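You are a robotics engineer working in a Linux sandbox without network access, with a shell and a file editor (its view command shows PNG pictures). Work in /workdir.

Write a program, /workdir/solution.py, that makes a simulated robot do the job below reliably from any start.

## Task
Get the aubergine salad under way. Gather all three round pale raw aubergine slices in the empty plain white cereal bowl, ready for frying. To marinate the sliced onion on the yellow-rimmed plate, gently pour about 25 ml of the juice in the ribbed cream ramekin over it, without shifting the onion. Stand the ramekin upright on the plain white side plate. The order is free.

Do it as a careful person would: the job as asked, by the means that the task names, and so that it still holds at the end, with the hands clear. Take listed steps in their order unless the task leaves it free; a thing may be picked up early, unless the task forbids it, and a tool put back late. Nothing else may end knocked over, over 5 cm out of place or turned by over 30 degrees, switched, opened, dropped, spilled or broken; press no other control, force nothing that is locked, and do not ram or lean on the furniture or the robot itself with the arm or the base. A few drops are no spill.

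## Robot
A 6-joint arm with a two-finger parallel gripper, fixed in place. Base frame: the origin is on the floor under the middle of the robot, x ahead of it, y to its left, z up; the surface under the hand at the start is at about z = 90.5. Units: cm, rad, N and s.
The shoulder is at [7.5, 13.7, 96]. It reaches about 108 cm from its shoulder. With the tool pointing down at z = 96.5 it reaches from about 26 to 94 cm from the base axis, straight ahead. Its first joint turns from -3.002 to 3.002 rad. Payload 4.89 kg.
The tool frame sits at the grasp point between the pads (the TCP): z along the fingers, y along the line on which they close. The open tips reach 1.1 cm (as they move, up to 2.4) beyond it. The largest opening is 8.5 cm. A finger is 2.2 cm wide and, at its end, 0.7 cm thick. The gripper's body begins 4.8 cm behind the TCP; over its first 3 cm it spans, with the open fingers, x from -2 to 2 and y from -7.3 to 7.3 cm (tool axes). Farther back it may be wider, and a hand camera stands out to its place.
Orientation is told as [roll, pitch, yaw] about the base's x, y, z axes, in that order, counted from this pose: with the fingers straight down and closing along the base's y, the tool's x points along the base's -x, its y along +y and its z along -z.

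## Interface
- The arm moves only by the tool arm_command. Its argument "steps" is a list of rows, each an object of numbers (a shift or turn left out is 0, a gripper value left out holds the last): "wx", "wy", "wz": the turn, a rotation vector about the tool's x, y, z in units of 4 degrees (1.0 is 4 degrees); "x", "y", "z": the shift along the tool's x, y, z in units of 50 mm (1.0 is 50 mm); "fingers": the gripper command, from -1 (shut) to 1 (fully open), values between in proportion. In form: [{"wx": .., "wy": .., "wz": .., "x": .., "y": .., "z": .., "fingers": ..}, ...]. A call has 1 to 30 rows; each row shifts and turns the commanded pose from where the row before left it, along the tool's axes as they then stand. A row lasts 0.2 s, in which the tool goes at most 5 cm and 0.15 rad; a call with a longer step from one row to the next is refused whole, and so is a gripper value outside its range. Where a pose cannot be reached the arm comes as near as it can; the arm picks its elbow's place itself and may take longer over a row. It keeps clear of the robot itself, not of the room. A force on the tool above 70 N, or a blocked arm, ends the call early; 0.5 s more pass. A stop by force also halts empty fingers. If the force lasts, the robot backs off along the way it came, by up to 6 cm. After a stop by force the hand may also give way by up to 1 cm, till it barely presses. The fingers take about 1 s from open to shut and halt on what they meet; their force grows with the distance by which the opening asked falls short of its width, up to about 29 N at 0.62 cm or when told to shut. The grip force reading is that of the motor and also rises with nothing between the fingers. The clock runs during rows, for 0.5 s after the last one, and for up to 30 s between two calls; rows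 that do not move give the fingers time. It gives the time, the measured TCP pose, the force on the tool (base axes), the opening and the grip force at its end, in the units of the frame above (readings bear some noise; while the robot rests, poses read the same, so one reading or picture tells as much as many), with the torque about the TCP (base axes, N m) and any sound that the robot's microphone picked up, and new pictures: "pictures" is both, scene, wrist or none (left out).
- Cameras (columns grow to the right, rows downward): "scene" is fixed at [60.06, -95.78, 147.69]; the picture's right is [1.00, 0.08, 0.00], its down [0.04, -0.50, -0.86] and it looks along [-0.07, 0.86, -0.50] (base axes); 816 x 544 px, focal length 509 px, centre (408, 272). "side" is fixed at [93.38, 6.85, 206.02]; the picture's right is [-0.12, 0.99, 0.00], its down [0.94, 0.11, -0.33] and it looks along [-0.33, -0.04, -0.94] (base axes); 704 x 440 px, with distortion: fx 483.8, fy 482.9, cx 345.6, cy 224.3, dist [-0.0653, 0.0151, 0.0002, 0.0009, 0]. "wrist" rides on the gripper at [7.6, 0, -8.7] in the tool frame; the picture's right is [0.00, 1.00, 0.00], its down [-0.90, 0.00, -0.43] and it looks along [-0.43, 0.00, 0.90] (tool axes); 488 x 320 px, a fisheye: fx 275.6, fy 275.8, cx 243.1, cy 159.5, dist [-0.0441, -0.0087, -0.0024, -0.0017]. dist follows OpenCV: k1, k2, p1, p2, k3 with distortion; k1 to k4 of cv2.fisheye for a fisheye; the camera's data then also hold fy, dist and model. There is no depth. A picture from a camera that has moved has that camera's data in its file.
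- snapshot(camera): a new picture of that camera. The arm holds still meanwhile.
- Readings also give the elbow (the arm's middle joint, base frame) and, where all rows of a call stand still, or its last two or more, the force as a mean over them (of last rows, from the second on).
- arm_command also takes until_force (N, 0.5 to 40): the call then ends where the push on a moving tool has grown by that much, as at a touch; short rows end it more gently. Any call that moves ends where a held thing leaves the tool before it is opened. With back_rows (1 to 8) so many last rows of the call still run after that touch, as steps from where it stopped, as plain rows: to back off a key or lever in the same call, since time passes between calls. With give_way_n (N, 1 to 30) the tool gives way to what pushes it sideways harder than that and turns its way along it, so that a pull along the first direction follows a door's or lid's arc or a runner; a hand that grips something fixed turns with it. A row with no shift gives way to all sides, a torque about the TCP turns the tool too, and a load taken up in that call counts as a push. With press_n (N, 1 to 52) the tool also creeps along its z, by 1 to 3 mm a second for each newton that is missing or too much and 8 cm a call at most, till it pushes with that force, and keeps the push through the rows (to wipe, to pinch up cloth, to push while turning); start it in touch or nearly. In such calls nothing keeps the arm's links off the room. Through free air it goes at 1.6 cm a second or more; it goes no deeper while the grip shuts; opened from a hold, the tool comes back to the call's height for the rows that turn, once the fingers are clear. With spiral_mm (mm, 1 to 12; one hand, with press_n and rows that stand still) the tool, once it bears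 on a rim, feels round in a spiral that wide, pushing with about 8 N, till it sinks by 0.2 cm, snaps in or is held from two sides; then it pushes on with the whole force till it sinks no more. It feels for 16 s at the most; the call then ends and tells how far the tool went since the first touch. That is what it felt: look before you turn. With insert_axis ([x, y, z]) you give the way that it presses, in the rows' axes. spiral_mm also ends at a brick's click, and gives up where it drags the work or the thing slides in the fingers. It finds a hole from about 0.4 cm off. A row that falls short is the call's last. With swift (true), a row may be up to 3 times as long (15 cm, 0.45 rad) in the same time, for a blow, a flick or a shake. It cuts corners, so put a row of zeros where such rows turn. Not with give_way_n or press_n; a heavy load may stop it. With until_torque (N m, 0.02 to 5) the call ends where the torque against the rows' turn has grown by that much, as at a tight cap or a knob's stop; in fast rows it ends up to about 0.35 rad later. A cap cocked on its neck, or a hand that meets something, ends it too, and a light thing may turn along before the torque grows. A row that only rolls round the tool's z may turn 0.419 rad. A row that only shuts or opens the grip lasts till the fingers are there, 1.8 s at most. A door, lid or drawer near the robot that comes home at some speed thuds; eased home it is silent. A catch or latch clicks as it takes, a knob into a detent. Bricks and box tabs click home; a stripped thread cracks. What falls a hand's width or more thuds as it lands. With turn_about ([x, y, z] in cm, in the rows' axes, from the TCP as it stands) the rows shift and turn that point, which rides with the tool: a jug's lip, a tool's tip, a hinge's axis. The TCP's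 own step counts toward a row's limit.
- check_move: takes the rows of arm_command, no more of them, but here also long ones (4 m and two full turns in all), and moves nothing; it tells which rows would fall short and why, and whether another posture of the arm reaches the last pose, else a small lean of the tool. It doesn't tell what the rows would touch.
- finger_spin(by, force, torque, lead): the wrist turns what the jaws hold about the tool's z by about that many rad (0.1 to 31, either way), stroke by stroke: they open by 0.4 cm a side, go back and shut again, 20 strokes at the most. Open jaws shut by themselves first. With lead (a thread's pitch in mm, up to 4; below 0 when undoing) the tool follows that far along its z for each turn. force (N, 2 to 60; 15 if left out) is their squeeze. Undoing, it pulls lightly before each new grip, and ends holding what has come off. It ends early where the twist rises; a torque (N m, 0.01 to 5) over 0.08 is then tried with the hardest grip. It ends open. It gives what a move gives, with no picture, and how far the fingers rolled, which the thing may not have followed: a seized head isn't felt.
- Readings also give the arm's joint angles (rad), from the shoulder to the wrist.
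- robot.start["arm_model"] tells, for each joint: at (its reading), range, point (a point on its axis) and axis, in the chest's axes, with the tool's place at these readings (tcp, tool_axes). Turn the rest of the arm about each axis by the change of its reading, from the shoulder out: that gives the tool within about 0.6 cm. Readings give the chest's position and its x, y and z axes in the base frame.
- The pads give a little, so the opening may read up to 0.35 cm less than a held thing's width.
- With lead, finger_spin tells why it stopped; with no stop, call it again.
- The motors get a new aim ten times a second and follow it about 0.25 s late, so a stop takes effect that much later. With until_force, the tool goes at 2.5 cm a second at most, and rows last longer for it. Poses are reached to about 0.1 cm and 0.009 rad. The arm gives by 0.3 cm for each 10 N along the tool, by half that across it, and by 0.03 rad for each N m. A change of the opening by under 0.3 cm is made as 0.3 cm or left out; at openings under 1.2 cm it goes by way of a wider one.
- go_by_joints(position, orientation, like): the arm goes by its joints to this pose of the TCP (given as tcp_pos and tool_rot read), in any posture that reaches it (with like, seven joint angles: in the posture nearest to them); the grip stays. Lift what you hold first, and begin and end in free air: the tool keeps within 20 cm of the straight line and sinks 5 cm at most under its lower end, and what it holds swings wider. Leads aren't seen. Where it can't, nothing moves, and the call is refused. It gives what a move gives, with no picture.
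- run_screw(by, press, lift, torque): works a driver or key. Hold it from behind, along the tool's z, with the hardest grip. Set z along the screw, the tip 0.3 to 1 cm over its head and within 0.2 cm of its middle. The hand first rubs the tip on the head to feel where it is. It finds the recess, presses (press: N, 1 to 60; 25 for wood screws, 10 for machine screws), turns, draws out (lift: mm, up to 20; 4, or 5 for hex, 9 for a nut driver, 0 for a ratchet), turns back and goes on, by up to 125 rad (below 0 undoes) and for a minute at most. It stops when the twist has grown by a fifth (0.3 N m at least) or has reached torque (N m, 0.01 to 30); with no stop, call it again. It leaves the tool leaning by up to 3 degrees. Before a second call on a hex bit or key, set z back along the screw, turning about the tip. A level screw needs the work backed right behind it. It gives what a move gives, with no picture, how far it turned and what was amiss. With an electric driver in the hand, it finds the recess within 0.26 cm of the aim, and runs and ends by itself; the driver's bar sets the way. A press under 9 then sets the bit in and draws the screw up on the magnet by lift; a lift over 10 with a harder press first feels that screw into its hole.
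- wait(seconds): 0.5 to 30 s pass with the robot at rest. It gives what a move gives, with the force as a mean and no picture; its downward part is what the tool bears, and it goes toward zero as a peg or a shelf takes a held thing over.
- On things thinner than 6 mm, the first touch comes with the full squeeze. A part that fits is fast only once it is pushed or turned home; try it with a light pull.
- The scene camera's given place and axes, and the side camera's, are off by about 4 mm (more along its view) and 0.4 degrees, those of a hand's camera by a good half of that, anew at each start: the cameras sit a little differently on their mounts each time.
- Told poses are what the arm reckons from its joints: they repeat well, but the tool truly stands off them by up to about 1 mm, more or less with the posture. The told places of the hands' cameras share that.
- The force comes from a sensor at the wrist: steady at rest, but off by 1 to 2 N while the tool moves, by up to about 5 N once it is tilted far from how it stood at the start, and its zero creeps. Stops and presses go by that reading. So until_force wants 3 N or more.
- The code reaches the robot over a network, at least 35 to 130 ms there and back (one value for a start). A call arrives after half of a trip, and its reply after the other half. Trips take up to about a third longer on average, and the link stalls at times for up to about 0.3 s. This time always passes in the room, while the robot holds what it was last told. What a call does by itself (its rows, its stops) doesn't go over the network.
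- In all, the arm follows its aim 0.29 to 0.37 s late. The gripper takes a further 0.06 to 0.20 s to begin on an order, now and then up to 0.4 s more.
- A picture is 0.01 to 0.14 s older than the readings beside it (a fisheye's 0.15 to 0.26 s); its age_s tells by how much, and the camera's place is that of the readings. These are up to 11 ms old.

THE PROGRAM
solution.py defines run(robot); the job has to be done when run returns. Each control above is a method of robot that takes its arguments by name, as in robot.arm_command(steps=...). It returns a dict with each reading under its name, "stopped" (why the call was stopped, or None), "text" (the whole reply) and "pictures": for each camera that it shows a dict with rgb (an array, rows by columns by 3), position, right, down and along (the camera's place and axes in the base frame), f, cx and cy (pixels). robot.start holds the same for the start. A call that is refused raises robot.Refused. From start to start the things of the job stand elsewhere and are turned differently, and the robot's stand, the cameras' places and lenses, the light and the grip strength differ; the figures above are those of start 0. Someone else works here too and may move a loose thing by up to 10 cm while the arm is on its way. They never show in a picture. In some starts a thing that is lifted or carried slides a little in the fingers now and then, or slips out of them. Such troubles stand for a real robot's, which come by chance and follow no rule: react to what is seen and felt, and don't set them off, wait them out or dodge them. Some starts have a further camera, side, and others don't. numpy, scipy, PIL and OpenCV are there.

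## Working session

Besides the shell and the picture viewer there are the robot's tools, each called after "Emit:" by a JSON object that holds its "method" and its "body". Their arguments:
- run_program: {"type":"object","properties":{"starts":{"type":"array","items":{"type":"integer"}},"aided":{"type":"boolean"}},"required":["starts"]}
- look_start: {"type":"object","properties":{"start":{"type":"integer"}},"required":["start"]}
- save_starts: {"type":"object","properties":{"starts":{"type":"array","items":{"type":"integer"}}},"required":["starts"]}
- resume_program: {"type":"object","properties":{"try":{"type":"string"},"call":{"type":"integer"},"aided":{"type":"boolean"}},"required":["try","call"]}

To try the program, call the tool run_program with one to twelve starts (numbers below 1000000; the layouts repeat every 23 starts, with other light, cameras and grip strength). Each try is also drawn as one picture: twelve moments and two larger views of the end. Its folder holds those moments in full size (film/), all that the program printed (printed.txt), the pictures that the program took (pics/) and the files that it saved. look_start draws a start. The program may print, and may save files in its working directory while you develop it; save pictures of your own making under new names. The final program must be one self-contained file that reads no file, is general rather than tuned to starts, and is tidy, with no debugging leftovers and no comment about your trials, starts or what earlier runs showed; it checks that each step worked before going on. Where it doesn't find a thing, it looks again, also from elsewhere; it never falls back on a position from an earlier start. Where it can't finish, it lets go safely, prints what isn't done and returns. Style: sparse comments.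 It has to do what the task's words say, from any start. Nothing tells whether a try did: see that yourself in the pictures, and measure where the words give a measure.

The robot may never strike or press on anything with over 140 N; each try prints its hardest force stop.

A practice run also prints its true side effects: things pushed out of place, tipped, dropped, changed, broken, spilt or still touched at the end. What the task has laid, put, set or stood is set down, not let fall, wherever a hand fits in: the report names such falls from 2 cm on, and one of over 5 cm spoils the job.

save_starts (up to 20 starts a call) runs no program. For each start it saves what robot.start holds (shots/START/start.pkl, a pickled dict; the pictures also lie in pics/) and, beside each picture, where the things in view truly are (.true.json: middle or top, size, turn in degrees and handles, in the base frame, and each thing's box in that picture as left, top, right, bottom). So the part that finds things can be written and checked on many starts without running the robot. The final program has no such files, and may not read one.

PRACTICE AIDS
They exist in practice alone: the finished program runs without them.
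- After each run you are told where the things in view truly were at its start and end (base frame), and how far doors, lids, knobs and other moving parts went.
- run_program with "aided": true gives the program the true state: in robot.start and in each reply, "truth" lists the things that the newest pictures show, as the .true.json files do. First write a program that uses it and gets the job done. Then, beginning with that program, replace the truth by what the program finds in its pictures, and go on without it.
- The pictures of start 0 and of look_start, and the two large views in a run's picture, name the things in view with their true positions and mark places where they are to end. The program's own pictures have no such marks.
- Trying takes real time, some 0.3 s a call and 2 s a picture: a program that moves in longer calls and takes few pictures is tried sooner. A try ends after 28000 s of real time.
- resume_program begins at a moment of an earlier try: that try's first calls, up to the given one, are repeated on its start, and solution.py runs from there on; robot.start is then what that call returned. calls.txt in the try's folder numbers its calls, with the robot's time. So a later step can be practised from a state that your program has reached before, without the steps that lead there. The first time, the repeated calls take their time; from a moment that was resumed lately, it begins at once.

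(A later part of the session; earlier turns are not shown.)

```bash
cd /workdir; mkdir -p dev; cat > dev/summ.py <<'E'
import pickle,json,glob
for s in range(40):
    d=pickle.load(open(f'shots/{s}/start.pkl','rb'))
    th={}
    T=[]
    for f in glob.glob(f'shots/{s}/pics/*.true.json'):
        for t in json.load(open(f))['things']:
            k=(t['name'],tuple(t['centre']))
            if k not in th: th[k]=t
    print(s,d['tcp_pos'],d['tool_rot'],list(d['pictures']),d['chest position'], d['pictures']['scene']['position'],d['pictures']['side']['position'] if 'side' in d['pictures'] else '')
    for k in sorted(th):
        t=th[k]; print('    ',t['name'],t['centre'],t['size'],t['yaw'],t['foot_top_z'])
E
python3 dev/summ.py
```

```text
0 [48.59, 8.76, 128.46] [0.0, 0.0, 0.0] ['scene', 'wrist', 'side'] [-0.0, -0.01, 95.99] [ 60.06 -95.78 147.69] [ 93.38   6.85 206.02]
     cereal bowl [52.8, 42.7, 93.9] [15.0, 14.8, 6.8] -66.0 [90.5, 97.3]
     ramekin [58.5, 21.8, 92.8] [9.0, 8.8, 4.6] 179.0 [90.5, 95.1]
     raw aubergine slice [46.2, 21.0, 90.8] [5.2, 4.2, 0.6] 56.0 [90.5, 91.1]
     raw aubergine slice [46.7, 6.7, 90.8] [5.1, 4.1, 0.6] -112.0 [90.5, 91.1]
     raw aubergine slice [64.9, 11.7, 90.8] [5.2, 4.1, 0.6] -143.0 [90.5, 91.1]
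     side plate [54.1, -40.0, 91.5] [20.0, 19.7, 2.0] 138.0 [90.5, 92.5]
     yellow-rimmed plate [82.8, 2.8, 91.8] [23.2, 23.2, 2.6] -90.0 [90.5, 93.1]
1 [52.51, -0.88, 120.14] [0.0, 0.0, 0.0] ['scene', 'wrist', 'side'] [-0.0, 0.0, 96.0] [ 13.    87.77 135.13] [ 68.05  15.54 201.5 ]
     cereal bowl [62.0, 41.8, 93.9] [15.0, 14.8, 6.8] -75.0 [90.5, 97.3]
     inner onion layer [72.5, 0.1, 92.0] [2.3, 1.2, 0.4] -48.0 [91.5, 92.4]
     middle onion layer [72.7, 0.1, 91.9] [3.0, 1.6, 0.4] -48.0 [91.4, 92.4]
     onion heart [75.9, 2.5, 92.8] [1.7, 0.9, 0.4] -64.0 [92.5, 93.1]
     onion sliver [72.0, 3.0, 91.7] [2.9, 0.7, 0.3] 69.0 [91.1, 92.4]
     outer onion layer [72.0, 1.7, 91.5] [3.8, 1.9, 0.4] -35.0 [91.0, 92.1]
     outer onion layer [73.0, 0.2, 91.9] [3.8, 2.0, 0.4] -48.0 [91.3, 92.4]
     outer onion layer [73.1, 3.9, 92.0] [3.3, 1.6, 0.4] 100.0 [91.6, 92.4]
     outer onion layer [73.6, -2.0, 91.5] [3.8, 1.4, 0.4] 126.0 [91.1, 91.9]
     ramekin [43.1, 4.1, 92.8] [9.0, 8.8, 4.6] 27.0 [90.5, 95.1]
     raw aubergine slice [39.6, 15.6, 90.8] [5.1, 4.1, 0.6] 34.0 [90.5, 91.1]
     raw aubergine slice [43.9, 29.5, 90.8] [5.2, 4.1, 0.6] 87.0 [90.5, 91.1]
     raw aubergine slice [54.2, 20.2, 90.8] [5.2, 4.2, 0.6] -61.0 [90.5, 91.1]
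     red onion piece [74.3, 5.5, 92.1] [3.2, 2.3, 0.6] -123.0 [90.8, 93.5]
     side plate [49.7, -24.1, 91.5] [20.0, 19.7, 2.0] 100.0 [90.5, 92.5]
     yellow-rimmed plate [77.8, 2.8, 91.8] [23.2, 23.2, 2.6] -90.0 [90.5, 93.1]
2 [57.26, 1.93, 118.61] [0.0, 0.0, 0.0] ['scene', 'wrist', 'side'] [0.03, -0.01, 96.0] [ 47.82 111.99 129.59] [ 86.18  18.3  208.78]
     cereal bowl [48.1, 57.0, 93.9] [15.0, 14.8, 6.8] 175.0 [90.5, 97.3]
     inner onion layer [77.5, 0.1, 92.0] [2.3, 1.2, 0.4] -48.0 [91.5, 92.4]
     inner onion layer [79.9, 6.8, 92.1] [2.6, 1.4, 0.4] -47.0 [91.4, 92.7]
     middle onion layer [77.7, 0.1, 91.9] [3.0, 1.6, 0.4] -48.0 [91.4, 92.4]
     outer onion layer [77.0, 1.7, 91.5] [3.8, 1.9, 0.4] -35.0 [91.0, 92.1]
     outer onion layer [78.0, 0.2, 91.9] [3.8, 2.0, 0.4] -48.0 [91.3, 92.4]
     outer onion layer [78.1, 3.9, 92.0] [3.3, 1.6, 0.4] 100.0 [91.6, 92.4]
     outer onion layer [78.6, -2.0, 91.5] [3.8, 1.4, 0.4] 126.0 [91.1, 91.9]
     outer onion layer [80.4, -0.7, 92.1] [4.5, 2.4, 0.4] 41.0 [91.8, 92.5]
     ramekin [63.3, -6.8, 92.8] [9.0, 8.8, 4.6] -105.0 [90.5, 95.1]
     raw aubergine slice [44.9, 32.0, 90.8] [5.1, 4.1, 0.6] -30.0 [90.5, 91.1]
     raw aubergine slice [47.7, 7.6, 90.8] [5.2, 4.2, 0.6] 119.0 [90.5, 91.1]
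     raw aubergine slice [55.8, 11.5, 90.8] [5.2, 4.1, 0.6] -129.0 [90.5, 91.1]
     red onion piece [79.3, 5.5, 92.1] [3.2, 2.3, 0.6] -123.0 [90.8, 93.5]
     side plate [53.8, -28.6, 91.5] [20.0, 19.7, 2.0] 113.0 [90.5, 92.5]
     yellow-rimmed plate [82.8, 2.8, 91.8] [23.2, 23.2, 2.6] -90.0 [90.5, 93.1]
3 [29.99, 36.37, 122.03] [0.0, 0.0, 0.0] ['scene', 'wrist', 'side'] [-0.0, -0.01, 96.02] [ 76.5  129.22 138.99] [ 87.     6.29 201.63]
     cereal bowl [57.9, 41.4, 93.9] [15.0, 14.8, 6.8] -72.0 [90.5, 97.3]
     ramekin [45.0, 0.4, 92.8] [9.0, 8.8, 4.6] 151.0 [90.5, 95.1]
     raw aubergine slice [39.6, 28.0, 90.8] [5.2, 4.2, 0.6] 49.0 [90.5, 91.1]
     raw aubergine slice [42.8, 16.9, 90.8] [5.1, 4.1, 0.6] 163.0 [90.5, 91.1]
     raw aubergine slice [58.1, 4.4, 90.8] [5.2, 4.1, 0.6] 160.0 [90.5, 91.1]
     side plate [49.2, -35.6, 91.5] [20.0, 19.7, 2.0] 8.0 [90.5, 92.5]
     yellow-rimmed plate [77.8, 2.8, 91.8] [23.2, 23.2, 2.6] -90.0 [90.5, 93.1]
4 [50.09, -25.21, 120.1] [0.0, 0.0, 0.0] ['scene', 'wrist', 'side'] [-0.0, -0.01, 96.0] [ 85.11  85.83 142.74] [ 80.73   0.59 203.32]
     cereal bowl [58.7, 35.8, 93.9] [15.0, 14.8, 6.8] 4.0 [90.5, 97.3]
     ramekin [55.4, 2.2, 92.8] [9.0, 8.8, 4.6] -38.0 [90.5, 95.1]
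     raw aubergine slice [44.4, 6.0, 90.8] [5.2, 4.1, 0.6] 2.0 [90.5, 91.1]
     raw aubergine slice [60.6, 12.9, 90.8] [5.2, 4.2, 0.6] -79.0 [90.5, 91.1]
     raw aubergine slice [62.5, 21.8, 90.8] [5.1, 4.1, 0.6] 124.0 [90.5, 91.1]
     side plate [49.8, -33.0, 91.5] [20.0, 19.7, 2.0] -94.0 [90.5, 92.5]
     teaspoon [80.0, -26.5, 91.2] [14.0, 2.9, 1.4] 3.0 [90.5, 91.9]
     tongs [83.7, -32.6, 92.0] [26.9, 4.5, 3.0] -2.0 [90.5, 93.5]
     yellow-rimmed plate [82.8, 2.8, 91.8] [23.2, 23.2, 2.6] -90.0 [90.5, 93.1]
5 [32.79, 34.3, 125.98] [0.0, 0.0, -0.002] ['scene', 'wrist', 'side'] [0.0, 0.01, 96.02] [ 42.7  100.02 126.6 ] [ 78.06 -15.27 207.46]
     cereal bowl [55.7, 46.8, 93.9] [15.0, 14.8, 6.8] -86.0 [90.5, 97.3]
     ramekin [57.3, -0.1, 92.8] [9.0, 8.8, 4.6] 116.0 [90.5, 95.1]
     raw aubergine slice [51.3, 13.1, 90.8] [5.1, 4.1, 0.6] -41.0 [90.5, 91.1]
     raw aubergine slice [51.5, 28.6, 90.8] [5.2, 4.1, 0.6] 65.0 [90.5, 91.1]
     raw aubergine slice [62.9, 24.1, 90.8] [5.2, 4.2, 0.6] -105.0 [90.5, 91.1]
     side plate [52.8, -36.8, 91.5] [20.0, 19.7, 2.0] -74.0 [90.5, 92.5]
     yellow-rimmed plate [82.8, 2.8, 91.8] [23.2, 23.2, 2.6] -90.0 [90.5, 93.1]
6 [52.72, 0.2, 124.5] [0.0, 0.0, 0.0] ['scene', 'wrist', 'side'] [0.01, -0.02, 96.01] [ 13.45  88.75 134.7 ] [ 83.01  10.47 199.63]
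     cereal bowl [52.6, 43.8, 93.9] [15.0, 14.8, 6.8] 160.0 [90.5, 97.3]
     inner onion layer [79.9, 1.7, 92.1] [2.6, 1.4, 0.4] -48.0 [91.4, 92.7]
     inner onion layer [81.2, -2.5, 92.8] [2.8, 1.5, 0.4] -64.0 [92.5, 93.2]
     middle onion layer [77.7, -4.9, 91.9] [3.0, 1.6, 0.4] -48.0 [91.4, 92.4]
     middle onion layer [80.0, 1.8, 92.1] [3.3, 1.7, 0.4] -47.0 [91.3, 92.9]
     outer onion layer [77.0, -3.3, 91.5] [3.8, 1.9, 0.4] -35.0 [91.0, 92.1]
     outer onion layer [78.0, -4.8, 91.9] [3.8, 2.0, 0.4] -48.0 [91.3, 92.4]
     outer onion layer [78.1, -1.1, 92.0] [3.3, 1.6, 0.4] 100.0 [91.6, 92.4]
     outer onion layer [80.2, 1.9, 92.2] [4.1, 2.1, 0.4] -47.0 [91.2, 93.1]
     ramekin [58.5, 0.2, 92.8] [9.0, 8.8, 4.6] 2.0 [90.5, 95.1]
     raw aubergine slice [45.5, 23.0, 90.8] [5.1, 4.1, 0.6] -70.0 [90.5, 91.1]
     raw aubergine slice [60.1, 22.4, 90.8] [5.2, 4.2, 0.6] 72.0 [90.5, 91.1]
     raw aubergine slice [67.4, 23.3, 90.8] [5.2, 4.1, 0.6] -2.0 [90.5, 91.1]
     red onion piece [79.3, 0.5, 92.1] [3.2, 2.3, 0.6] -123.0 [90.8, 93.5]
     side plate [55.7, -20.6, 91.5] [20.0, 19.7, 2.0] -88.0 [90.5, 92.5]
     yellow-rimmed plate [82.8, -2.2, 91.8] [23.2, 23.2, 2.6] -90.0 [90.5, 93.1]
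7 [27.49, 27.38, 128.06] [0.0, 0.0, 0.0] ['scene', 'wrist', 'side'] [-0.0, 0.0, 96.01] [ 29.47  98.16 126.78] [ 36.03   1.35 207.95]
     cereal bowl [58.3, 46.6, 93.9] [15.0, 14.8, 6.8] 172.0 [90.5, 97.3]
     ramekin [52.0, 9.2, 92.8] [9.0, 8.8, 4.6] -151.0 [90.5, 95.1]
     raw aubergine slice [45.0, 25.1, 90.8] [5.2, 4.1, 0.6] -100.0 [90.5, 91.1]
     raw aubergine slice [48.3, 33.5, 90.8] [5.1, 4.1, 0.6] -95.0 [90.5, 91.1]
     raw aubergine slice [60.6, 24.3, 90.8] [5.2, 4.2, 0.6] -64.0 [90.5, 91.1]
     side plate [51.5, -35.3, 91.5] [20.0, 19.7, 2.0] 165.0 [90.5, 92.5]
     yellow-rimmed plate [77.8, 7.8, 91.8] [23.2, 23.2, 2.6] -90.0 [90.5, 93.1]
8 [46.97, 6.56, 126.3] [0.0, 0.0, 0.0] ['scene', 'wrist', 'side'] [-0.0, -0.01, 96.01] [ 42.36 -90.44 146.68] [ 76.51  31.39 205.59]
     cereal bowl [65.9, 43.9, 93.9] [15.0, 14.8, 6.8] 47.0 [90.5, 97.3]
     ramekin [59.2, -1.6, 92.8] [9.0, 8.8, 4.6] -122.0 [90.5, 95.1]
     raw aubergine slice [46.1, 0.0, 90.8] [5.2, 4.1, 0.6] 142.0 [90.5, 91.1]
     raw aubergine slice [48.3, 11.2, 90.8] [5.1, 4.1, 0.6] 17.0 [90.5, 91.1]
     raw aubergine slice [49.2, 35.3, 90.8] [5.2, 4.2, 0.6] 42.0 [90.5, 91.1]
     side plate [56.9, -38.0, 91.5] [20.0, 19.7, 2.0] 167.0 [90.5, 92.5]
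     yellow-rimmed plate [82.8, 2.8, 91.8] [23.2, 23.2, 2.6] -90.0 [90.5, 93.1]
9 [44.27, -14.07, 125.21] [0.0, 0.0, 0.0] ['scene', 'wrist', 'side'] [-0.0, -0.0, 95.99] [ 78.1  -83.52 124.59] [ 59.59   3.54 205.87]
     cereal bowl [45.2, 45.4, 93.9] [15.0, 14.8, 6.8] -8.0 [90.5, 97.3]
     ramekin [45.3, 5.8, 92.8] [9.0, 8.8, 4.6] 48.0 [90.5, 95.1]
     raw aubergine slice [40.9, 29.3, 90.8] [5.2, 4.2, 0.6] 76.0 [90.5, 91.1]
     raw aubergine slice [57.3, 18.7, 90.8] [5.2, 4.1, 0.6] 101.0 [90.5, 91.1]
     raw aubergine slice [59.7, 39.8, 90.8] [5.1, 4.1, 0.6] -63.0 [90.5, 91.1]
     side plate [50.5, -27.4, 91.5] [20.0, 19.7, 2.0] 84.0 [90.5, 92.5]
     yellow-rimmed plate [77.8, 7.8, 91.8] [23.2, 23.2, 2.6] -90.0 [90.5, 93.1]
10 [47.33, -1.77, 122.72] [0.0, 0.002, -0.002] ['scene', 'wrist', 'side'] [-0.0, 0.0, 96.01] [ 67.6   97.54 143.18] [ 56.03  -6.9  211.87]
     cereal bowl [47.1, 44.0, 93.9] [15.0, 14.8, 6.8] 132.0 [90.5, 97.3]
     inner onion layer [74.9, 1.8, 92.1] [2.6, 1.4, 0.4] -47.0 [91.4, 92.7]
     inner onion layer [76.2, -2.5, 92.8] [2.8, 1.5, 0.4] -64.0 [92.5, 93.2]
     middle onion layer [75.0, 1.8, 92.1] [3.3, 1.7, 0.4] -47.0 [91.3, 92.9]
     onion heart [74.6, 1.7, 92.0] [1.6, 0.9, 0.4] -48.0 [91.5, 92.5]
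     outer onion layer [72.0, -3.3, 91.5] [3.8, 1.9, 0.4] -35.0 [91.0, 92.1]
     outer onion layer [73.0, -4.8, 91.9] [3.8, 2.0, 0.4] -48.0 [91.3, 92.4]
     outer onion layer [73.1, -1.1, 92.0] [3.3, 1.6, 0.4] 100.0 [91.6, 92.4]
     outer onion layer [75.2, 1.9, 92.2] [4.1, 2.1, 0.4] -47.0 [91.2, 93.1]
     ramekin [47.2, -19.2, 92.8] [9.0, 8.8, 4.6] -80.0 [90.5, 95.1]
     raw aubergine slice [43.8, 18.1, 90.8] [5.1, 4.1, 0.6] 121.0 [90.5, 91.1]
     raw aubergine slice [50.2, 8.8, 90.8] [5.2, 4.1, 0.6] -133.0 [90.5, 91.1]
     raw aubergine slice [54.6, 16.8, 90.8] [5.2, 4.2, 0.6] 175.0 [90.5, 91.1]
     red onion piece [74.3, 0.5, 92.1] [3.2, 2.3, 0.6] -123.0 [90.8, 93.5]
     side plate [50.2, -38.4, 91.5] [20.0, 19.7, 2.0] 167.0 [90.5, 92.5]
     yellow-rimmed plate [77.8, -2.2, 91.8] [23.2, 23.2, 2.6] -90.0 [90.5, 93.1]
11 [38.35, 27.92, 123.42] [0.0, 0.0, 0.0] ['scene', 'wrist', 'side'] [0.0, 0.01, 96.02] [ 90.21 -77.77 129.37] [ 94.23   3.53 231.18]
     cereal bowl [56.4, 40.2, 93.9] [15.0, 14.8, 6.8] -92.0 [90.5, 97.3]
     ramekin [43.9, 1.3, 92.8] [9.0, 8.8, 4.6] 64.0 [90.5, 95.1]
     raw aubergine slice [46.3, 25.0, 90.8] [5.1, 4.1, 0.6] -85.0 [90.5, 91.1]
     raw aubergine slice [60.6, 9.7, 90.8] [5.2, 4.2, 0.6] -133.0 [90.5, 91.1]
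     raw aubergine slice [61.4, 22.6, 90.8] [5.2, 4.1, 0.6] 11.0 [90.5, 91.1]
     side plate [46.9, -24.2, 91.5] [20.0, 19.7, 2.0] 129.0 [90.5, 92.5]
     yellow-rimmed plate [77.8, 2.8, 91.8] [23.2, 23.2, 2.6] -90.0 [90.5, 93.1]
12 [42.98, 28.4, 122.21] [0.0, -0.002, 0.0] ['scene', 'wrist', 'side'] [0.01, 0.01, 96.01] [ 14.1   79.25 139.12] [ 71.59   9.99 206.23]
     cereal bowl [67.1, 38.0, 93.9] [15.0, 14.8, 6.8] 54.0 [90.5, 97.3]
     ramekin [69.3, -9.2, 92.8] [9.0, 8.8, 4.6] 74.0 [90.5, 95.1]
     raw aubergine slice [50.4, 24.8, 90.8] [5.2, 4.1, 0.6] -86.0 [90.5, 91.1]
     raw aubergine slice [51.4, 0.9, 90.8] [5.1, 4.1, 0.6] 158.0 [90.5, 91.1]
     raw aubergine slice [60.6, 16.2, 90.8] [5.2, 4.2, 0.6] 105.0 [90.5, 91.1]
     side plate [61.2, -34.3, 91.5] [20.0, 19.7, 2.0] 78.0 [90.5, 92.5]
     yellow-rimmed plate [87.8, -2.2, 91.8] [23.2, 23.2, 2.6] -90.0 [90.5, 93.1]
13 [37.42, 33.43, 120.08] [0.0, 0.0, 0.0] ['scene', 'wrist', 'side'] [-0.01, 0.01, 96.0] [100.32  90.43 146.52] [ 64.14 -30.98 204.59]
     cereal bowl [59.4, 45.9, 93.9] [15.0, 14.8, 6.8] -38.0 [90.5, 97.3]
     ramekin [50.3, -0.2, 92.8] [9.0, 8.8, 4.6] -179.0 [90.5, 95.1]
     raw aubergine slice [50.7, 10.1, 90.8] [5.2, 4.2, 0.6] 44.0 [90.5, 91.1]
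     raw aubergine slice [58.5, 18.5, 90.8] [5.1, 4.1, 0.6] -179.0 [90.5, 91.1]
     raw aubergine slice [68.6, 26.6, 90.8] [5.2, 4.1, 0.6] 51.0 [90.5, 91.1]
     side plate [59.5, -35.0, 91.5] [20.0, 19.7, 2.0] -105.0 [90.5, 92.5]
     yellow-rimmed plate [87.8, 2.8, 91.8] [23.2, 23.2, 2.6] -90.0 [90.5, 93.1]
14 [51.15, 11.07, 124.87] [0.0, 0.0, 0.0] ['scene', 'wrist', 'side'] [0.01, 0.0, 96.0] [-11.44  54.69 147.84] [ 91.05  11.2  199.23]
     cereal bowl [54.2, 38.3, 93.9] [15.0, 14.8, 6.8] 82.0 [90.5, 97.3]
     fried aubergine slice [79.7, 20.5, 93.4] [2.0, 1.7, 0.5] -90.0 [92.8, 94.0]
     inner onion layer [77.5, 0.1, 92.0] [2.3, 1.2, 0.4] -48.0 [91.5, 92.4]
     inner onion layer [79.9, 6.8, 92.1] [2.6, 1.4, 0.4] -47.0 [91.4, 92.7]
     middle onion layer [77.7, 0.1, 91.9] [3.0, 1.6, 0.4] -48.0 [91.4, 92.4]
     onion heart [79.6, 6.7, 92.0] [1.6, 0.9, 0.4] -48.0 [91.5, 92.5]
     onion sliver [77.0, 3.0, 91.7] [2.9, 0.7, 0.3] 69.0 [91.1, 92.4]
     outer onion layer [77.0, 1.7, 91.5] [3.8, 1.9, 0.4] -35.0 [91.0, 92.1]
     outer onion layer [78.1, 3.9, 92.0] [3.3, 1.6, 0.4] 100.0 [91.6, 92.4]
     ramekin [51.3, 3.5, 92.8] [9.0, 8.8, 4.6] 115.0 [90.5, 95.1]
     raw aubergine slice [45.6, 22.2, 90.8] [5.1, 4.1, 0.6] 148.0 [90.5, 91.1]
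     raw aubergine slice [48.6, 14.4, 90.8] [5.2, 4.1, 0.6] -59.0 [90.5, 91.1]
     raw aubergine slice [58.6, 24.0, 90.8] [5.2, 4.2, 0.6] -177.0 [90.5, 91.1]
     red onion piece [79.3, 5.5, 92.1] [3.2, 2.3, 0.6] -123.0 [90.8, 93.5]
     side plate [55.5, -33.0, 91.5] [20.0, 19.7, 2.0] -165.0 [90.5, 92.5]
     yellow-rimmed plate [82.8, 2.8, 91.8] [23.2, 23.2, 2.6] -90.0 [90.5, 93.1]
15 [27.35, 38.74, 125.08] [0.0, 0.0, 0.0] ['scene', 'wrist', 'side'] [0.01, 0.0, 96.02] [ 30.28 101.08 139.05] [ 78.72  -3.33 207.8 ]
     cereal bowl [52.2, 50.7, 93.9] [15.0, 14.8, 6.8] -67.0 [90.5, 97.3]
     ramekin [63.2, -7.4, 92.8] [9.0, 8.8, 4.6] 93.0 [90.5, 95.1]
     raw aubergine slice [47.5, 31.9, 90.8] [5.2, 4.2, 0.6] 135.0 [90.5, 91.1]
     raw aubergine slice [52.3, 18.8, 90.8] [5.1, 4.1, 0.6] 46.0 [90.5, 91.1]
     raw aubergine slice [62.2, 26.3, 90.8] [5.2, 4.1, 0.6] 146.0 [90.5, 91.1]
     side plate [52.9, -28.4, 91.5] [20.0, 19.7, 2.0] 155.0 [90.5, 92.5]
     yellow-rimmed plate [82.8, -2.2, 91.8] [23.2, 23.2, 2.6] -90.0 [90.5, 93.1]
16 [41.65, 20.4, 123.77] [-0.002, 0.0, 0.002] ['scene', 'wrist', 'side'] [-0.01, -0.02, 96.0] [ 36.59 -72.19 134.  ] [ 63.1   17.64 203.13]
     cereal bowl [44.7, 45.0, 93.9] [15.0, 14.8, 6.8] 9.0 [90.5, 97.3]
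     ramekin [56.9, 13.3, 92.8] [9.0, 8.8, 4.6] -121.0 [90.5, 95.1]
     raw aubergine slice [42.7, 7.1, 90.8] [5.2, 4.1, 0.6] -145.0 [90.5, 91.1]
     raw aubergine slice [43.9, 17.3, 90.8] [5.2, 4.2, 0.6] 135.0 [90.5, 91.1]
     raw aubergine slice [51.6, 30.8, 90.8] [5.1, 4.1, 0.6] 55.0 [90.5, 91.1]
     side plate [45.3, -11.1, 91.5] [20.0, 19.7, 2.0] 175.0 [90.5, 92.5]
     yellow-rimmed plate [77.8, 7.8, 91.8] [23.2, 23.2, 2.6] -90.0 [90.5, 93.1]
17 [45.96, -11.09, 128.45] [0.0, 0.0, 0.0] ['scene', 'wrist', 'side'] [0.01, 0.0, 96.0] [ 95.68 -90.51 141.53] [ 78.04  29.85 212.77]
     cereal bowl [62.4, 53.5, 93.9] [15.0, 14.8, 6.8] -65.0 [90.5, 97.3]
< truncated lines 186-224 >
...2 [45.42, 29.26, 121.57] [0.0, -0.002, 0.0] ['scene', 'wrist', 'side'] [-0.0, -0.0, 96.0] [ 46.46  94.8  141.98] [ 93.93   4.97 204.59]
     cereal bowl [48.6, 42.3, 93.9] [15.0, 14.8, 6.8] -77.0 [90.5, 97.3]
     fried aubergine slice [74.0, 15.3, 92.0] [2.7, 1.6, 0.4] -73.0 [91.2, 92.7]
     fried aubergine slice [74.0, 16.6, 92.3] [2.1, 1.6, 0.5] -44.0 [91.6, 93.1]
     fried aubergine slice [74.7, 15.5, 93.4] [2.0, 1.7, 0.5] -90.0 [92.8, 94.0]
     fried aubergine slice [74.8, 21.5, 93.3] [3.2, 3.0, 0.9] -52.0 [91.9, 94.6]
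     fried aubergine slice [75.0, 18.7, 93.0] [3.6, 2.6, 1.0] 167.0 [91.8, 94.2]
     fried aubergine slice [76.9, 19.2, 93.6] [3.0, 2.5, 0.9] -13.0 [92.8, 94.5]
     fried aubergine strip [74.4, 19.8, 93.2] [3.4, 0.9, 0.7] -106.0 [92.3, 94.1]
     fried aubergine strip [75.4, 20.4, 93.3] [1.9, 0.5, 0.4] -119.0 [92.9, 93.8]
     fried aubergine strip [76.6, 20.5, 92.7] [2.4, 0.7, 0.8] 2.0 [91.8, 93.6]
     ramekin [49.8, -5.7, 92.8] [9.0, 8.8, 4.6] 40.0 [90.5, 95.1]
     raw aubergine slice [47.2, 5.0, 90.8] [5.2, 4.1, 0.6] 91.0 [90.5, 91.1]
     raw aubergine slice [47.9, 12.8, 90.8] [5.1, 4.1, 0.6] 126.0 [90.5, 91.1]
     raw aubergine slice [57.0, 18.8, 90.8] [5.2, 4.2, 0.6] 157.0 [90.5, 91.1]
     side plate [52.0, -42.9, 91.5] [20.0, 19.7, 2.0] 6.0 [90.5, 92.5]
     yellow-rimmed plate [77.8, -2.2, 91.8] [23.2, 23.2, 2.6] -90.0 [90.5, 93.1]
23 [29.95, 33.09, 126.2] [0.0, 0.002, -0.002] ['scene', 'wrist', 'side'] [0.01, 0.01, 96.0] [-18.34  56.16 147.4 ] [ 83.1  -13.68 208.66]
     cereal bowl [52.8, 42.7, 93.9] [15.0, 14.8, 6.8] -66.0 [90.5, 97.3]
     ramekin [58.5, 21.8, 92.8] [9.0, 8.8, 4.6] 179.0 [90.5, 95.1]
     raw aubergine slice [46.2, 21.0, 90.8] [5.2, 4.2, 0.6] 56.0 [90.5, 91.1]
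     raw aubergine slice [46.7, 6.7, 90.8] [5.1, 4.1, 0.6] -112.0 [90.5, 91.1]
     raw aubergine slice [64.9, 11.7, 90.8] [5.2, 4.1, 0.6] -143.0 [90.5, 91.1]
     side plate [54.1, -40.0, 91.5] [20.0, 19.7, 2.0] 138.0 [90.5, 92.5]
     yellow-rimmed plate [82.8, 2.8, 91.8] [23.2, 23.2, 2.6] -90.0 [90.5, 93.1]
24 [41.0, 14.53, 125.41] [0.0, -0.002, 0.0] ['scene', 'wrist', 'side'] [-0.01, -0.01, 95.99] [ 18.33 129.21 129.12] [ 63.05  33.29 198.91]
     cereal bowl [62.0, 41.8, 93.9] [15.0, 14.8, 6.8] -75.0 [90.5, 97.3]
     ramekin [43.1, 4.1, 92.8] [9.0, 8.8, 4.6] 27.0 [90.5, 95.1]
     raw aubergine slice [39.6, 15.6, 90.8] [5.1, 4.1, 0.6] 34.0 [90.5, 91.1]
     raw aubergine slice [43.9, 29.5, 90.8] [5.2, 4.1, 0.6] 87.0 [90.5, 91.1]
     raw aubergine slice [54.2, 20.2, 90.8] [5.2, 4.2, 0.6] -61.0 [90.5, 91.1]
     side plate [49.7, -24.1, 91.5] [20.0, 19.7, 2.0] 100.0 [90.5, 92.5]
     yellow-rimmed plate [77.8, 2.8, 91.8] [23.2, 23.2, 2.6] -90.0 [90.5, 93.1]
25 [51.57, 13.5, 122.53] [0.002, 0.0, 0.0] ['scene', 'wrist', 'side'] [0.01, 0.01, 95.98] [ 12.18  94.94 149.79] [ 71.91  17.28 211.93]
     cereal bowl [48.1, 57.0, 93.9] [15.0, 14.8, 6.8] 175.0 [90.5, 97.3]
     fried aubergine slice [79.0, 20.3, 92.0] [2.7, 1.6, 0.4] -73.0 [91.2, 92.7]
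     fried aubergine slice [79.0, 21.6, 92.3] [2.1, 1.6, 0.5] -44.0 [91.6, 93.1]
     fried aubergine slice [79.7, 20.5, 93.4] [2.0, 1.7, 0.5] -90.0 [92.8, 94.0]
     fried aubergine slice [80.1, 18.9, 92.5] [2.6, 1.5, 0.5] -46.0 [91.6, 93.4]
     fried aubergine slice [81.2, 20.5, 93.6] [4.0, 2.6, 0.5] 170.0 [93.0, 94.2]
     fried aubergine strip [79.4, 24.8, 93.2] [3.4, 0.9, 0.7] -106.0 [92.3, 94.1]
     inner onion layer [79.9, 6.7, 92.1] [2.6, 1.4, 0.4] -48.0 [91.4, 92.7]
     outer onion layer [78.1, 3.9, 92.0] [3.3, 1.6, 0.4] 100.0 [91.6, 92.4]
     ramekin [63.3, -6.8, 92.8] [9.0, 8.8, 4.6] -105.0 [90.5, 95.1]
     raw aubergine slice [44.9, 32.0, 90.8] [5.1, 4.1, 0.6] -30.0 [90.5, 91.1]
     raw aubergine slice [47.7, 7.6, 90.8] [5.2, 4.2, 0.6] 119.0 [90.5, 91.1]
     raw aubergine slice [55.8, 11.5, 90.8] [5.2, 4.1, 0.6] -129.0 [90.5, 91.1]
     red onion piece [79.3, 5.5, 92.1] [3.2, 2.3, 0.6] -123.0 [90.8, 93.5]
     side plate [53.8, -28.6, 91.5] [20.0, 19.7, 2.0] 113.0 [90.5, 92.5]
     yellow-rimmed plate [82.8, 2.8, 91.8] [23.2, 23.2, 2.6] -90.0 [90.5, 93.1]
26 [46.93, -30.68, 122.51] [0.0, 0.0, 0.0] ['scene', 'wrist', 'side'] [-0.01, -0.01, 96.0] [ 88.56  88.22 138.28] [ 74.59   9.28 205.27]
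     cereal bowl [57.9, 41.4, 93.9] [15.0, 14.8, 6.8] -72.0 [90.5, 97.3]
     ramekin [45.0, 0.4, 92.8] [9.0, 8.8, 4.6] 151.0 [90.5, 95.1]
     raw aubergine slice [39.6, 28.0, 90.8] [5.2, 4.2, 0.6] 49.0 [90.5, 91.1]
     raw aubergine slice [42.8, 16.9, 90.8] [5.1, 4.1, 0.6] 163.0 [90.5, 91.1]
     raw aubergine slice [58.1, 4.4, 90.8] [5.2, 4.1, 0.6] 160.0 [90.5, 91.1]
     side plate [49.2, -35.6, 91.5] [20.0, 19.7, 2.0] 8.0 [90.5, 92.5]
     teaspoon [75.0, -26.5, 91.2] [14.0, 2.9, 1.4] 3.0 [90.5, 91.9]
     tongs [78.6, -32.6, 92.0] [26.9, 4.5, 3.0] -2.0 [90.5, 93.5]
     yellow-rimmed plate [77.8, 2.8, 91.8] [23.2, 23.2, 2.6] -90.0 [90.5, 93.1]
27 [32.85, 20.69, 124.65] [0.0, 0.0, 0.0] ['scene', 'wrist', 'side'] [-0.01, -0.0, 96.0] [ 57.36 -89.43 142.75] [ 87.97  10.71 200.75]
     cereal bowl [58.7, 35.8, 93.9] [15.0, 14.8, 6.8] 4.0 [90.5, 97.3]
     ramekin [55.4, 2.2, 92.8] [9.0, 8.8, 4.6] -38.0 [90.5, 95.1]
     raw aubergine slice [44.4, 6.0, 90.8] [5.2, 4.1, 0.6] 2.0 [90.5, 91.1]
     raw aubergine slice [60.6, 12.9, 90.8] [5.2, 4.2, 0.6] -79.0 [90.5, 91.1]
     raw aubergine slice [62.5, 21.8, 90.8] [5.1, 4.1, 0.6] 124.0 [90.5, 91.1]
     side plate [49.8, -33.0, 91.5] [20.0, 19.7, 2.0] -94.0 [90.5, 92.5]
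     yellow-rimmed plate [82.8, 2.8, 91.8] [23.2, 23.2, 2.6] -90.0 [90.5, 93.1]
28 [45.82, -13.93, 126.38] [0.0, 0.0, 0.0] ['scene', 'wrist', 'side'] [-0.03, -0.0, 96.01] [ 10.94  80.23 150.15] [ 77.72  10.04 208.94]
     cereal bowl [55.7, 46.8, 93.9] [15.0, 14.8, 6.8] -86.0 [90.5, 97.3]
     ramekin [57.3, -0.1, 92.8] [9.0, 8.8, 4.6] 116.0 [90.5, 95.1]
     raw aubergine slice [51.3, 13.1, 90.8] [5.1, 4.1, 0.6] -41.0 [90.5, 91.1]
     raw aubergine slice [51.5, 28.6, 90.8] [5.2, 4.1, 0.6] 65.0 [90.5, 91.1]
     raw aubergine slice [62.9, 24.1, 90.8] [5.2, 4.2, 0.6] -105.0 [90.5, 91.1]
     side plate [52.8, -36.8, 91.5] [20.0, 19.7, 2.0] -74.0 [90.5, 92.5]
     yellow-rimmed plate [82.8, 2.8, 91.8] [23.2, 23.2, 2.6] -90.0 [90.5, 93.1]
29 [45.02, -14.8, 127.84] [0.0, 0.0, 0.0] ['scene', 'wrist', 'side'] [-0.01, 0.0, 96.0] [  1.62  77.68 142.03] [ 38.4   29.16 199.28]
     cereal bowl [52.6, 43.8, 93.9] [15.0, 14.8, 6.8] 160.0 [90.5, 97.3]
     ramekin [58.5, 0.2, 92.8] [9.0, 8.8, 4.6] 2.0 [90.5, 95.1]
     raw aubergine slice [45.5, 23.0, 90.8] [5.1, 4.1, 0.6] -70.0 [90.5, 91.1]
     raw aubergine slice [60.1, 22.4, 90.8] [5.2, 4.2, 0.6] 72.0 [90.5, 91.1]
     raw aubergine slice [67.4, 23.3, 90.8] [5.2, 4.1, 0.6] -2.0 [90.5, 91.1]
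     side plate [55.7, -20.6, 91.5] [20.0, 19.7, 2.0] -88.0 [90.5, 92.5]
     yellow-rimmed plate [82.8, -2.2, 91.8] [23.2, 23.2, 2.6] -90.0 [90.5, 93.1]
30 [39.98, -18.59, 127.01] [0.003, 0.002, 0.0] ['scene', 'wrist', 'side'] [-0.0, -0.01, 96.0] [ 63.06 132.68 148.75] [ 74.03  12.77 208.27]
     cereal bowl [58.3, 46.6, 93.9] [15.0, 14.8, 6.8] 172.0 [90.5, 97.3]
     ramekin [52.0, 9.2, 92.8] [9.0, 8.8, 4.6] -151.0 [90.5, 95.1]
     raw aubergine slice [45.0, 25.1, 90.8] [5.2, 4.1, 0.6] -100.0 [90.5, 91.1]
     raw aubergine slice [48.3, 33.5, 90.8] [5.1, 4.1, 0.6] -95.0 [90.5, 91.1]
     raw aubergine slice [60.6, 24.3, 90.8] [5.2, 4.2, 0.6] -64.0 [90.5, 91.1]
     side plate [51.5, -35.3, 91.5] [20.0, 19.7, 2.0] 165.0 [90.5, 92.5]
     yellow-rimmed plate [77.8, 7.8, 91.8] [23.2, 23.2, 2.6] -90.0 [90.5, 93.1]
31 [49.59, -26.02, 123.51] [0.0, 0.0, 0.0] ['scene', 'wrist', 'side'] [-0.01, -0.01, 95.99] [ 62.34 -96.9  128.57] [ 80.18  -6.1  208.87]
     cereal bowl [65.9, 43.9, 93.9] [15.0, 14.8, 6.8] 47.0 [90.5, 97.3]
     ramekin [59.2, -1.6, 92.8] [9.0, 8.8, 4.6] -122.0 [90.5, 95.1]
     raw aubergine slice [46.1, 0.0, 90.8] [5.2, 4.1, 0.6] 142.0 [90.5, 91.1]
     raw aubergine slice [48.3, 11.2, 90.8] [5.1, 4.1, 0.6] 17.0 [90.5, 91.1]
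     raw aubergine slice [49.2, 35.3, 90.8] [5.2, 4.2, 0.6] 42.0 [90.5, 91.1]
     side plate [56.9, -38.0, 91.5] [20.0, 19.7, 2.0] 167.0 [90.5, 92.5]
     yellow-rimmed plate [82.8, 2.8, 91.8] [23.2, 23.2, 2.6] -90.0 [90.5, 93.1]
32 [37.59, 9.55, 128.84] [0.0, 0.0, 0.0] ['scene', 'wrist', 'side'] [0.01, -0.0, 96.0] [101.46  87.24 132.69] [ 76.78   6.91 203.23]
     cereal bowl [45.2, 45.4, 93.9] [15.0, 14.8, 6.8] -8.0 [90.5, 97.3]
     ramekin [45.3, 5.8, 92.8] [9.0, 8.8, 4.6] 48.0 [90.5, 95.1]
     raw aubergine slice [40.9, 29.3, 90.8] [5.2, 4.2, 0.6] 76.0 [90.5, 91.1]
     raw aubergine slice [57.3, 18.7, 90.8] [5.2, 4.1, 0.6] 101.0 [90.5, 91.1]
     raw aubergine slice [59.7, 39.8, 90.8] [5.1, 4.1, 0.6] -63.0 [90.5, 91.1]
     side plate [50.5, -27.4, 91.5] [20.0, 19.7, 2.0] 84.0 [90.5, 92.5]
     yellow-rimmed plate [77.8, 7.8, 91.8] [23.2, 23.2, 2.6] -90.0 [90.5, 93.1]
33 [46.42, -9.69, 121.84] [0.0, 0.0, 0.0] ['scene', 'wrist', 'side'] [0.02, 0.01, 96.0] [ 79.34  96.12 140.15] [ 75.66 -14.63 208.57]
     cereal bowl [47.1, 44.0, 93.9] [15.0, 14.8, 6.8] 132.0 [90.5, 97.3]
     inner onion layer [76.2, -2.5, 92.8] [2.8, 1.5, 0.4] -64.0 [92.5, 93.2]
     middle onion layer [75.4, -6.0, 92.1] [3.5, 1.9, 0.4] 41.0 [91.8, 92.5]
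     middle onion layer [76.5, -2.6, 92.8] [3.6, 2.0, 0.4] -64.0 [92.4, 93.2]
     onion heart [74.6, 1.6, 92.0] [1.6, 0.9, 0.4] -48.0 [91.5, 92.5]
     outer onion layer [72.0, -3.3, 91.5] [3.8, 1.9, 0.4] -35.0 [91.0, 92.1]
     outer onion layer [73.0, -4.8, 91.9] [3.8, 2.0, 0.4] -48.0 [91.3, 92.4]
     outer onion layer [73.1, -1.1, 92.0] [3.3, 1.6, 0.4] 100.0 [91.6, 92.4]
     outer onion layer [75.4, -5.7, 92.1] [4.5, 2.4, 0.4] 41.0 [91.8, 92.5]
     ramekin [47.2, -19.2, 92.8] [9.0, 8.8, 4.6] -80.0 [90.5, 95.1]
     raw aubergine slice [43.8, 18.1, 90.8] [5.1, 4.1, 0.6] 120.0 [90.5, 91.1]
     raw aubergine slice [50.2, 8.8, 90.8] [5.2, 4.1, 0.6] -133.0 [90.5, 91.1]
     raw aubergine slice [54.6, 16.8, 90.8] [5.2, 4.2, 0.6] 175.0 [90.5, 91.1]
     red onion piece [74.3, 0.5, 92.1] [3.2, 2.3, 0.6] -123.0 [90.8, 93.5]
     side plate [50.2, -38.4, 91.5] [20.0, 19.7, 2.0] 167.0 [90.5, 92.5]
     yellow-rimmed plate [77.8, -2.2, 91.8] [23.2, 23.2, 2.6] -90.0 [90.5, 93.1]
34 [56.04, -1.52, 118.8] [0.0, 0.0, -0.002] ['scene', 'wrist', 'side'] [0.01, -0.01, 96.01] [ 73.41 -79.17 142.85] [ 58.37  14.5  202.  ]
     cereal bowl [56.4, 40.2, 93.9] [15.0, 14.8, 6.8] -92.0 [90.5, 97.3]
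     inner onion layer [72.5, 0.1, 92.0] [2.3, 1.2, 0.4] -48.0 [91.5, 92.4]
     middle onion layer [72.7, 0.1, 91.9] [3.0, 1.6, 0.4] -48.0 [91.4, 92.4]
     middle onion layer [73.3, 3.9, 92.0] [2.6, 1.3, 0.4] 100.0 [91.6, 92.4]
     onion heart [72.2, 0.1, 92.0] [1.5, 0.8, 0.4] -48.0 [91.7, 92.4]
     onion heart [75.9, 2.5, 92.8] [1.7, 0.9, 0.4] -64.0 [92.5, 93.1]
     outer onion layer [72.0, 1.7, 91.5] [3.8, 1.9, 0.4] -35.0 [91.0, 92.1]
     outer onion layer [73.0, 0.2, 91.9] [3.8, 2.0, 0.4] -48.0 [91.3, 92.4]
     outer onion layer [73.1, 3.9, 92.0] [3.3, 1.6, 0.4] 100.0 [91.6, 92.4]
     outer onion layer [73.6, -2.1, 91.5] [3.8, 1.4, 0.4] 126.0 [91.1, 91.9]
     ramekin [43.9, 1.3, 92.8] [9.0, 8.8, 4.6] 64.0 [90.5, 95.1]
     raw aubergine slice [46.3, 25.0, 90.8] [5.1, 4.1, 0.6] -85.0 [90.5, 91.1]
     raw aubergine slice [60.6, 9.7, 90.8] [5.2, 4.2, 0.6] -133.0 [90.5, 91.1]
     raw aubergine slice [61.4, 22.6, 90.8] [5.2, 4.1, 0.6] 11.0 [90.5, 91.1]
     side plate [46.9, -24.2, 91.5] [20.0, 19.7, 2.0] 129.0 [90.5, 92.5]
     yellow-rimmed plate [77.8, 2.8, 91.8] [23.2, 23.2, 2.6] -90.0 [90.5, 93.1]
35 [38.59, -4.08, 129.29] [0.0, 0.0, 0.0] ['scene', 'wrist', 'side'] [-0.0, 0.01, 95.99] [108.45  82.64 134.86] [ 74.08  -1.63 206.35]
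     cereal bowl [67.1, 38.0, 93.9] [15.0, 14.8, 6.8] 54.0 [90.5, 97.3]
     ramekin [69.3, -9.2, 92.8] [9.0, 8.8, 4.6] 74.0 [90.5, 95.1]
     raw aubergine slice [50.4, 24.8, 90.8] [5.2, 4.1, 0.6] -86.0 [90.5, 91.1]
     raw aubergine slice [51.4, 0.9, 90.8] [5.1, 4.1, 0.6] 158.0 [90.5, 91.1]
     raw aubergine slice [60.6, 16.2, 90.8] [5.2, 4.2, 0.6] 105.0 [90.5, 91.1]
     side plate [61.2, -34.3, 91.5] [20.0, 19.7, 2.0] 78.0 [90.5, 92.5]
     yellow-rimmed plate [87.8, -2.2, 91.8] [23.2, 23.2, 2.6] -90.0 [90.5, 93.1]
36 [52.63, -19.25, 119.16] [0.0, 0.0, 0.0] ['scene', 'wrist', 'side'] [-0.01, -0.01, 96.01] [ 40.81 129.64 157.89] [ 70.97  -1.53 210.54]
     cereal bowl [59.4, 45.9, 93.9] [15.0, 14.8, 6.8] -38.0 [90.5, 97.3]
     outer onion layer [83.6, -2.0, 91.5] [3.8, 1.4, 0.4] 126.0 [91.1, 91.9]
     ramekin [50.3, -0.2, 92.8] [9.0, 8.8, 4.6] -179.0 [90.5, 95.1]
     raw aubergine slice [50.7, 10.1, 90.8] [5.2, 4.2, 0.6] 44.0 [90.5, 91.1]
     raw aubergine slice [58.5, 18.5, 90.8] [5.1, 4.1, 0.6] -179.0 [90.5, 91.1]
     raw aubergine slice [68.6, 26.6, 90.8] [5.2, 4.1, 0.6] 51.0 [90.5, 91.1]
     side plate [59.5, -35.0, 91.5] [20.0, 19.7, 2.0] -105.0 [90.5, 92.5]
     yellow-rimmed plate [87.8, 2.8, 91.8] [23.2, 23.2, 2.6] -90.0 [90.5, 93.1]
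37 [31.52, 35.47, 120.95] [0.0, -0.001, -0.002] ['scene', 'wrist', 'side'] [-0.02, 0.01, 95.99] [  5.82  74.36 141.69] [ 74.59  16.71 202.99]
     cereal bowl [54.2, 38.3, 93.9] [15.0, 14.8, 6.8] 82.0 [90.5, 97.3]
     ramekin [51.3, 3.5, 92.8] [9.0, 8.8, 4.6] 115.0 [90.5, 95.1]
     raw aubergine slice [45.6, 22.2, 90.8] [5.1, 4.1, 0.6] 147.0 [90.5, 91.1]
     raw aubergine slice [48.6, 14.4, 90.8] [5.2, 4.1, 0.6] -59.0 [90.5, 91.1]
     raw aubergine slice [58.6, 24.0, 90.8] [5.2, 4.2, 0.6] -177.0 [90.5, 91.1]
     side plate [55.5, -33.0, 91.5] [20.0, 19.7, 2.0] -165.0 [90.5, 92.5]
     yellow-rimmed plate [82.8, 2.8, 91.8] [23.2, 23.2, 2.6] -90.0 [90.5, 93.1]
38 [38.56, 4.3, 128.53] [-0.002, -0.004, -0.002] ['scene', 'wrist', 'side'] [-0.0, 0.02, 95.99] [ 95.71 -76.66 145.63] [ 85.12  27.95 205.33]
     cereal bowl [52.2, 50.7, 93.9] [15.0, 14.8, 6.8] -67.0 [90.5, 97.3]
     ramekin [63.2, -7.4, 92.8] [9.0, 8.8, 4.6] 93.0 [90.5, 95.1]
     raw aubergine slice [47.5, 31.9, 90.8] [5.2, 4.2, 0.6] 135.0 [90.5, 91.1]
     raw aubergine slice [52.3, 18.8, 90.8] [5.1, 4.1, 0.6] 46.0 [90.5, 91.1]
     raw aubergine slice [62.2, 26.3, 90.8] [5.2, 4.1, 0.6] 146.0 [90.5, 91.1]
     side plate [52.9, -28.4, 91.5] [20.0, 19.7, 2.0] 155.0 [90.5, 92.5]
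     yellow-rimmed plate [82.8, -2.2, 91.8] [23.2, 23.2, 2.6] -90.0 [90.5, 93.1]
39 [33.71, 19.23, 125.82] [0.0, 0.0, 0.0] ['scene', 'wrist', 'side'] [-0.01, 0.02, 96.0] [ 14.18 -66.41 125.43] [ 56.29  23.56 203.2 ]
     cereal bowl [44.7, 45.0, 93.9] [15.0, 14.8, 6.8] 9.0 [90.5, 97.3]
     ramekin [56.9, 13.3, 92.8] [9.0, 8.8, 4.6] -121.0 [90.5, 95.1]
     raw aubergine slice [42.7, 7.1, 90.8] [5.2, 4.1, 0.6] -145.0 [90.5, 91.1]
     raw aubergine slice [43.9, 17.3, 90.8] [5.2, 4.2, 0.6] 135.0 [90.5, 91.1]
     raw aubergine slice [51.6, 30.8, 90.8] [5.1, 4.1, 0.6] 55.0 [90.5, 91.1]
     side plate [45.3, -11.1, 91.5] [20.0, 19.7, 2.0] 175.0 [90.5, 92.5]
     yellow-rimmed plate [77.8, 7.8, 91.8] [23.2, 23.2, 2.6] -90.0 [90.5, 93.1]
```

```bash
cd /workdir; cat > dev/mont.py <<'E'
import sys,cv2,numpy as np
def mont(files,cols,out,scale=1,labels=None):
    ims=[]
    for i,f in enumerate(files):
        im=cv2.imread(f) if isinstance(f,str) else f
        if scale!=1: im=cv2.resize(im,None,fx=scale,fy=scale,interpolation=cv2.INTER_AREA if scale<1 else cv2.INTER_CUBIC)
        im=im.copy()
        cv2.putText(im,str(labels[i]) if labels else str(i),(5,18),0,0.6,(0,255,255),2)
        ims.append(im)
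    h=max(i.shape[0] for i in ims); w=max(i.shape[1] for i in ims)
    ims=[cv2.copyMakeBorder(i,0,h-i.shape[0],0,w-i.shape[1],0) for i in ims]
    while len(ims)%cols: ims.append(np.zeros_like(ims[0]))
    cv2.imwrite(out,np.vstack([np.hstack(ims[i:i+cols]) for i in range(0,len(ims),cols)]))
E
python3 -c "
import sys; sys.path.insert(0,'dev')
from mont import *
mont([f'shots/{s}/pics/000_side.png' for s in range(12)],3,'dev/side0.png',0.9)
mont([f'shots/{s}/pics/000_side.png' for s in range(12,24)],3,'dev/side1.png',0.9,list(range(12,24)))
mont([f'shots/{s}/pics/000_wrist.png' for s in range(12)],4,'dev/wrist0.png')
mont([f'shots/{s}/pics/000_wrist.png' for s in range(12,24)],4,'dev/wrist1.png',1,list(range(12,24)))
mont([f'shots/{s}/pics/000_scene.png' for s in range(12)],3,'dev/scene0.png',0.8)
"
```

```text
(no output)
```

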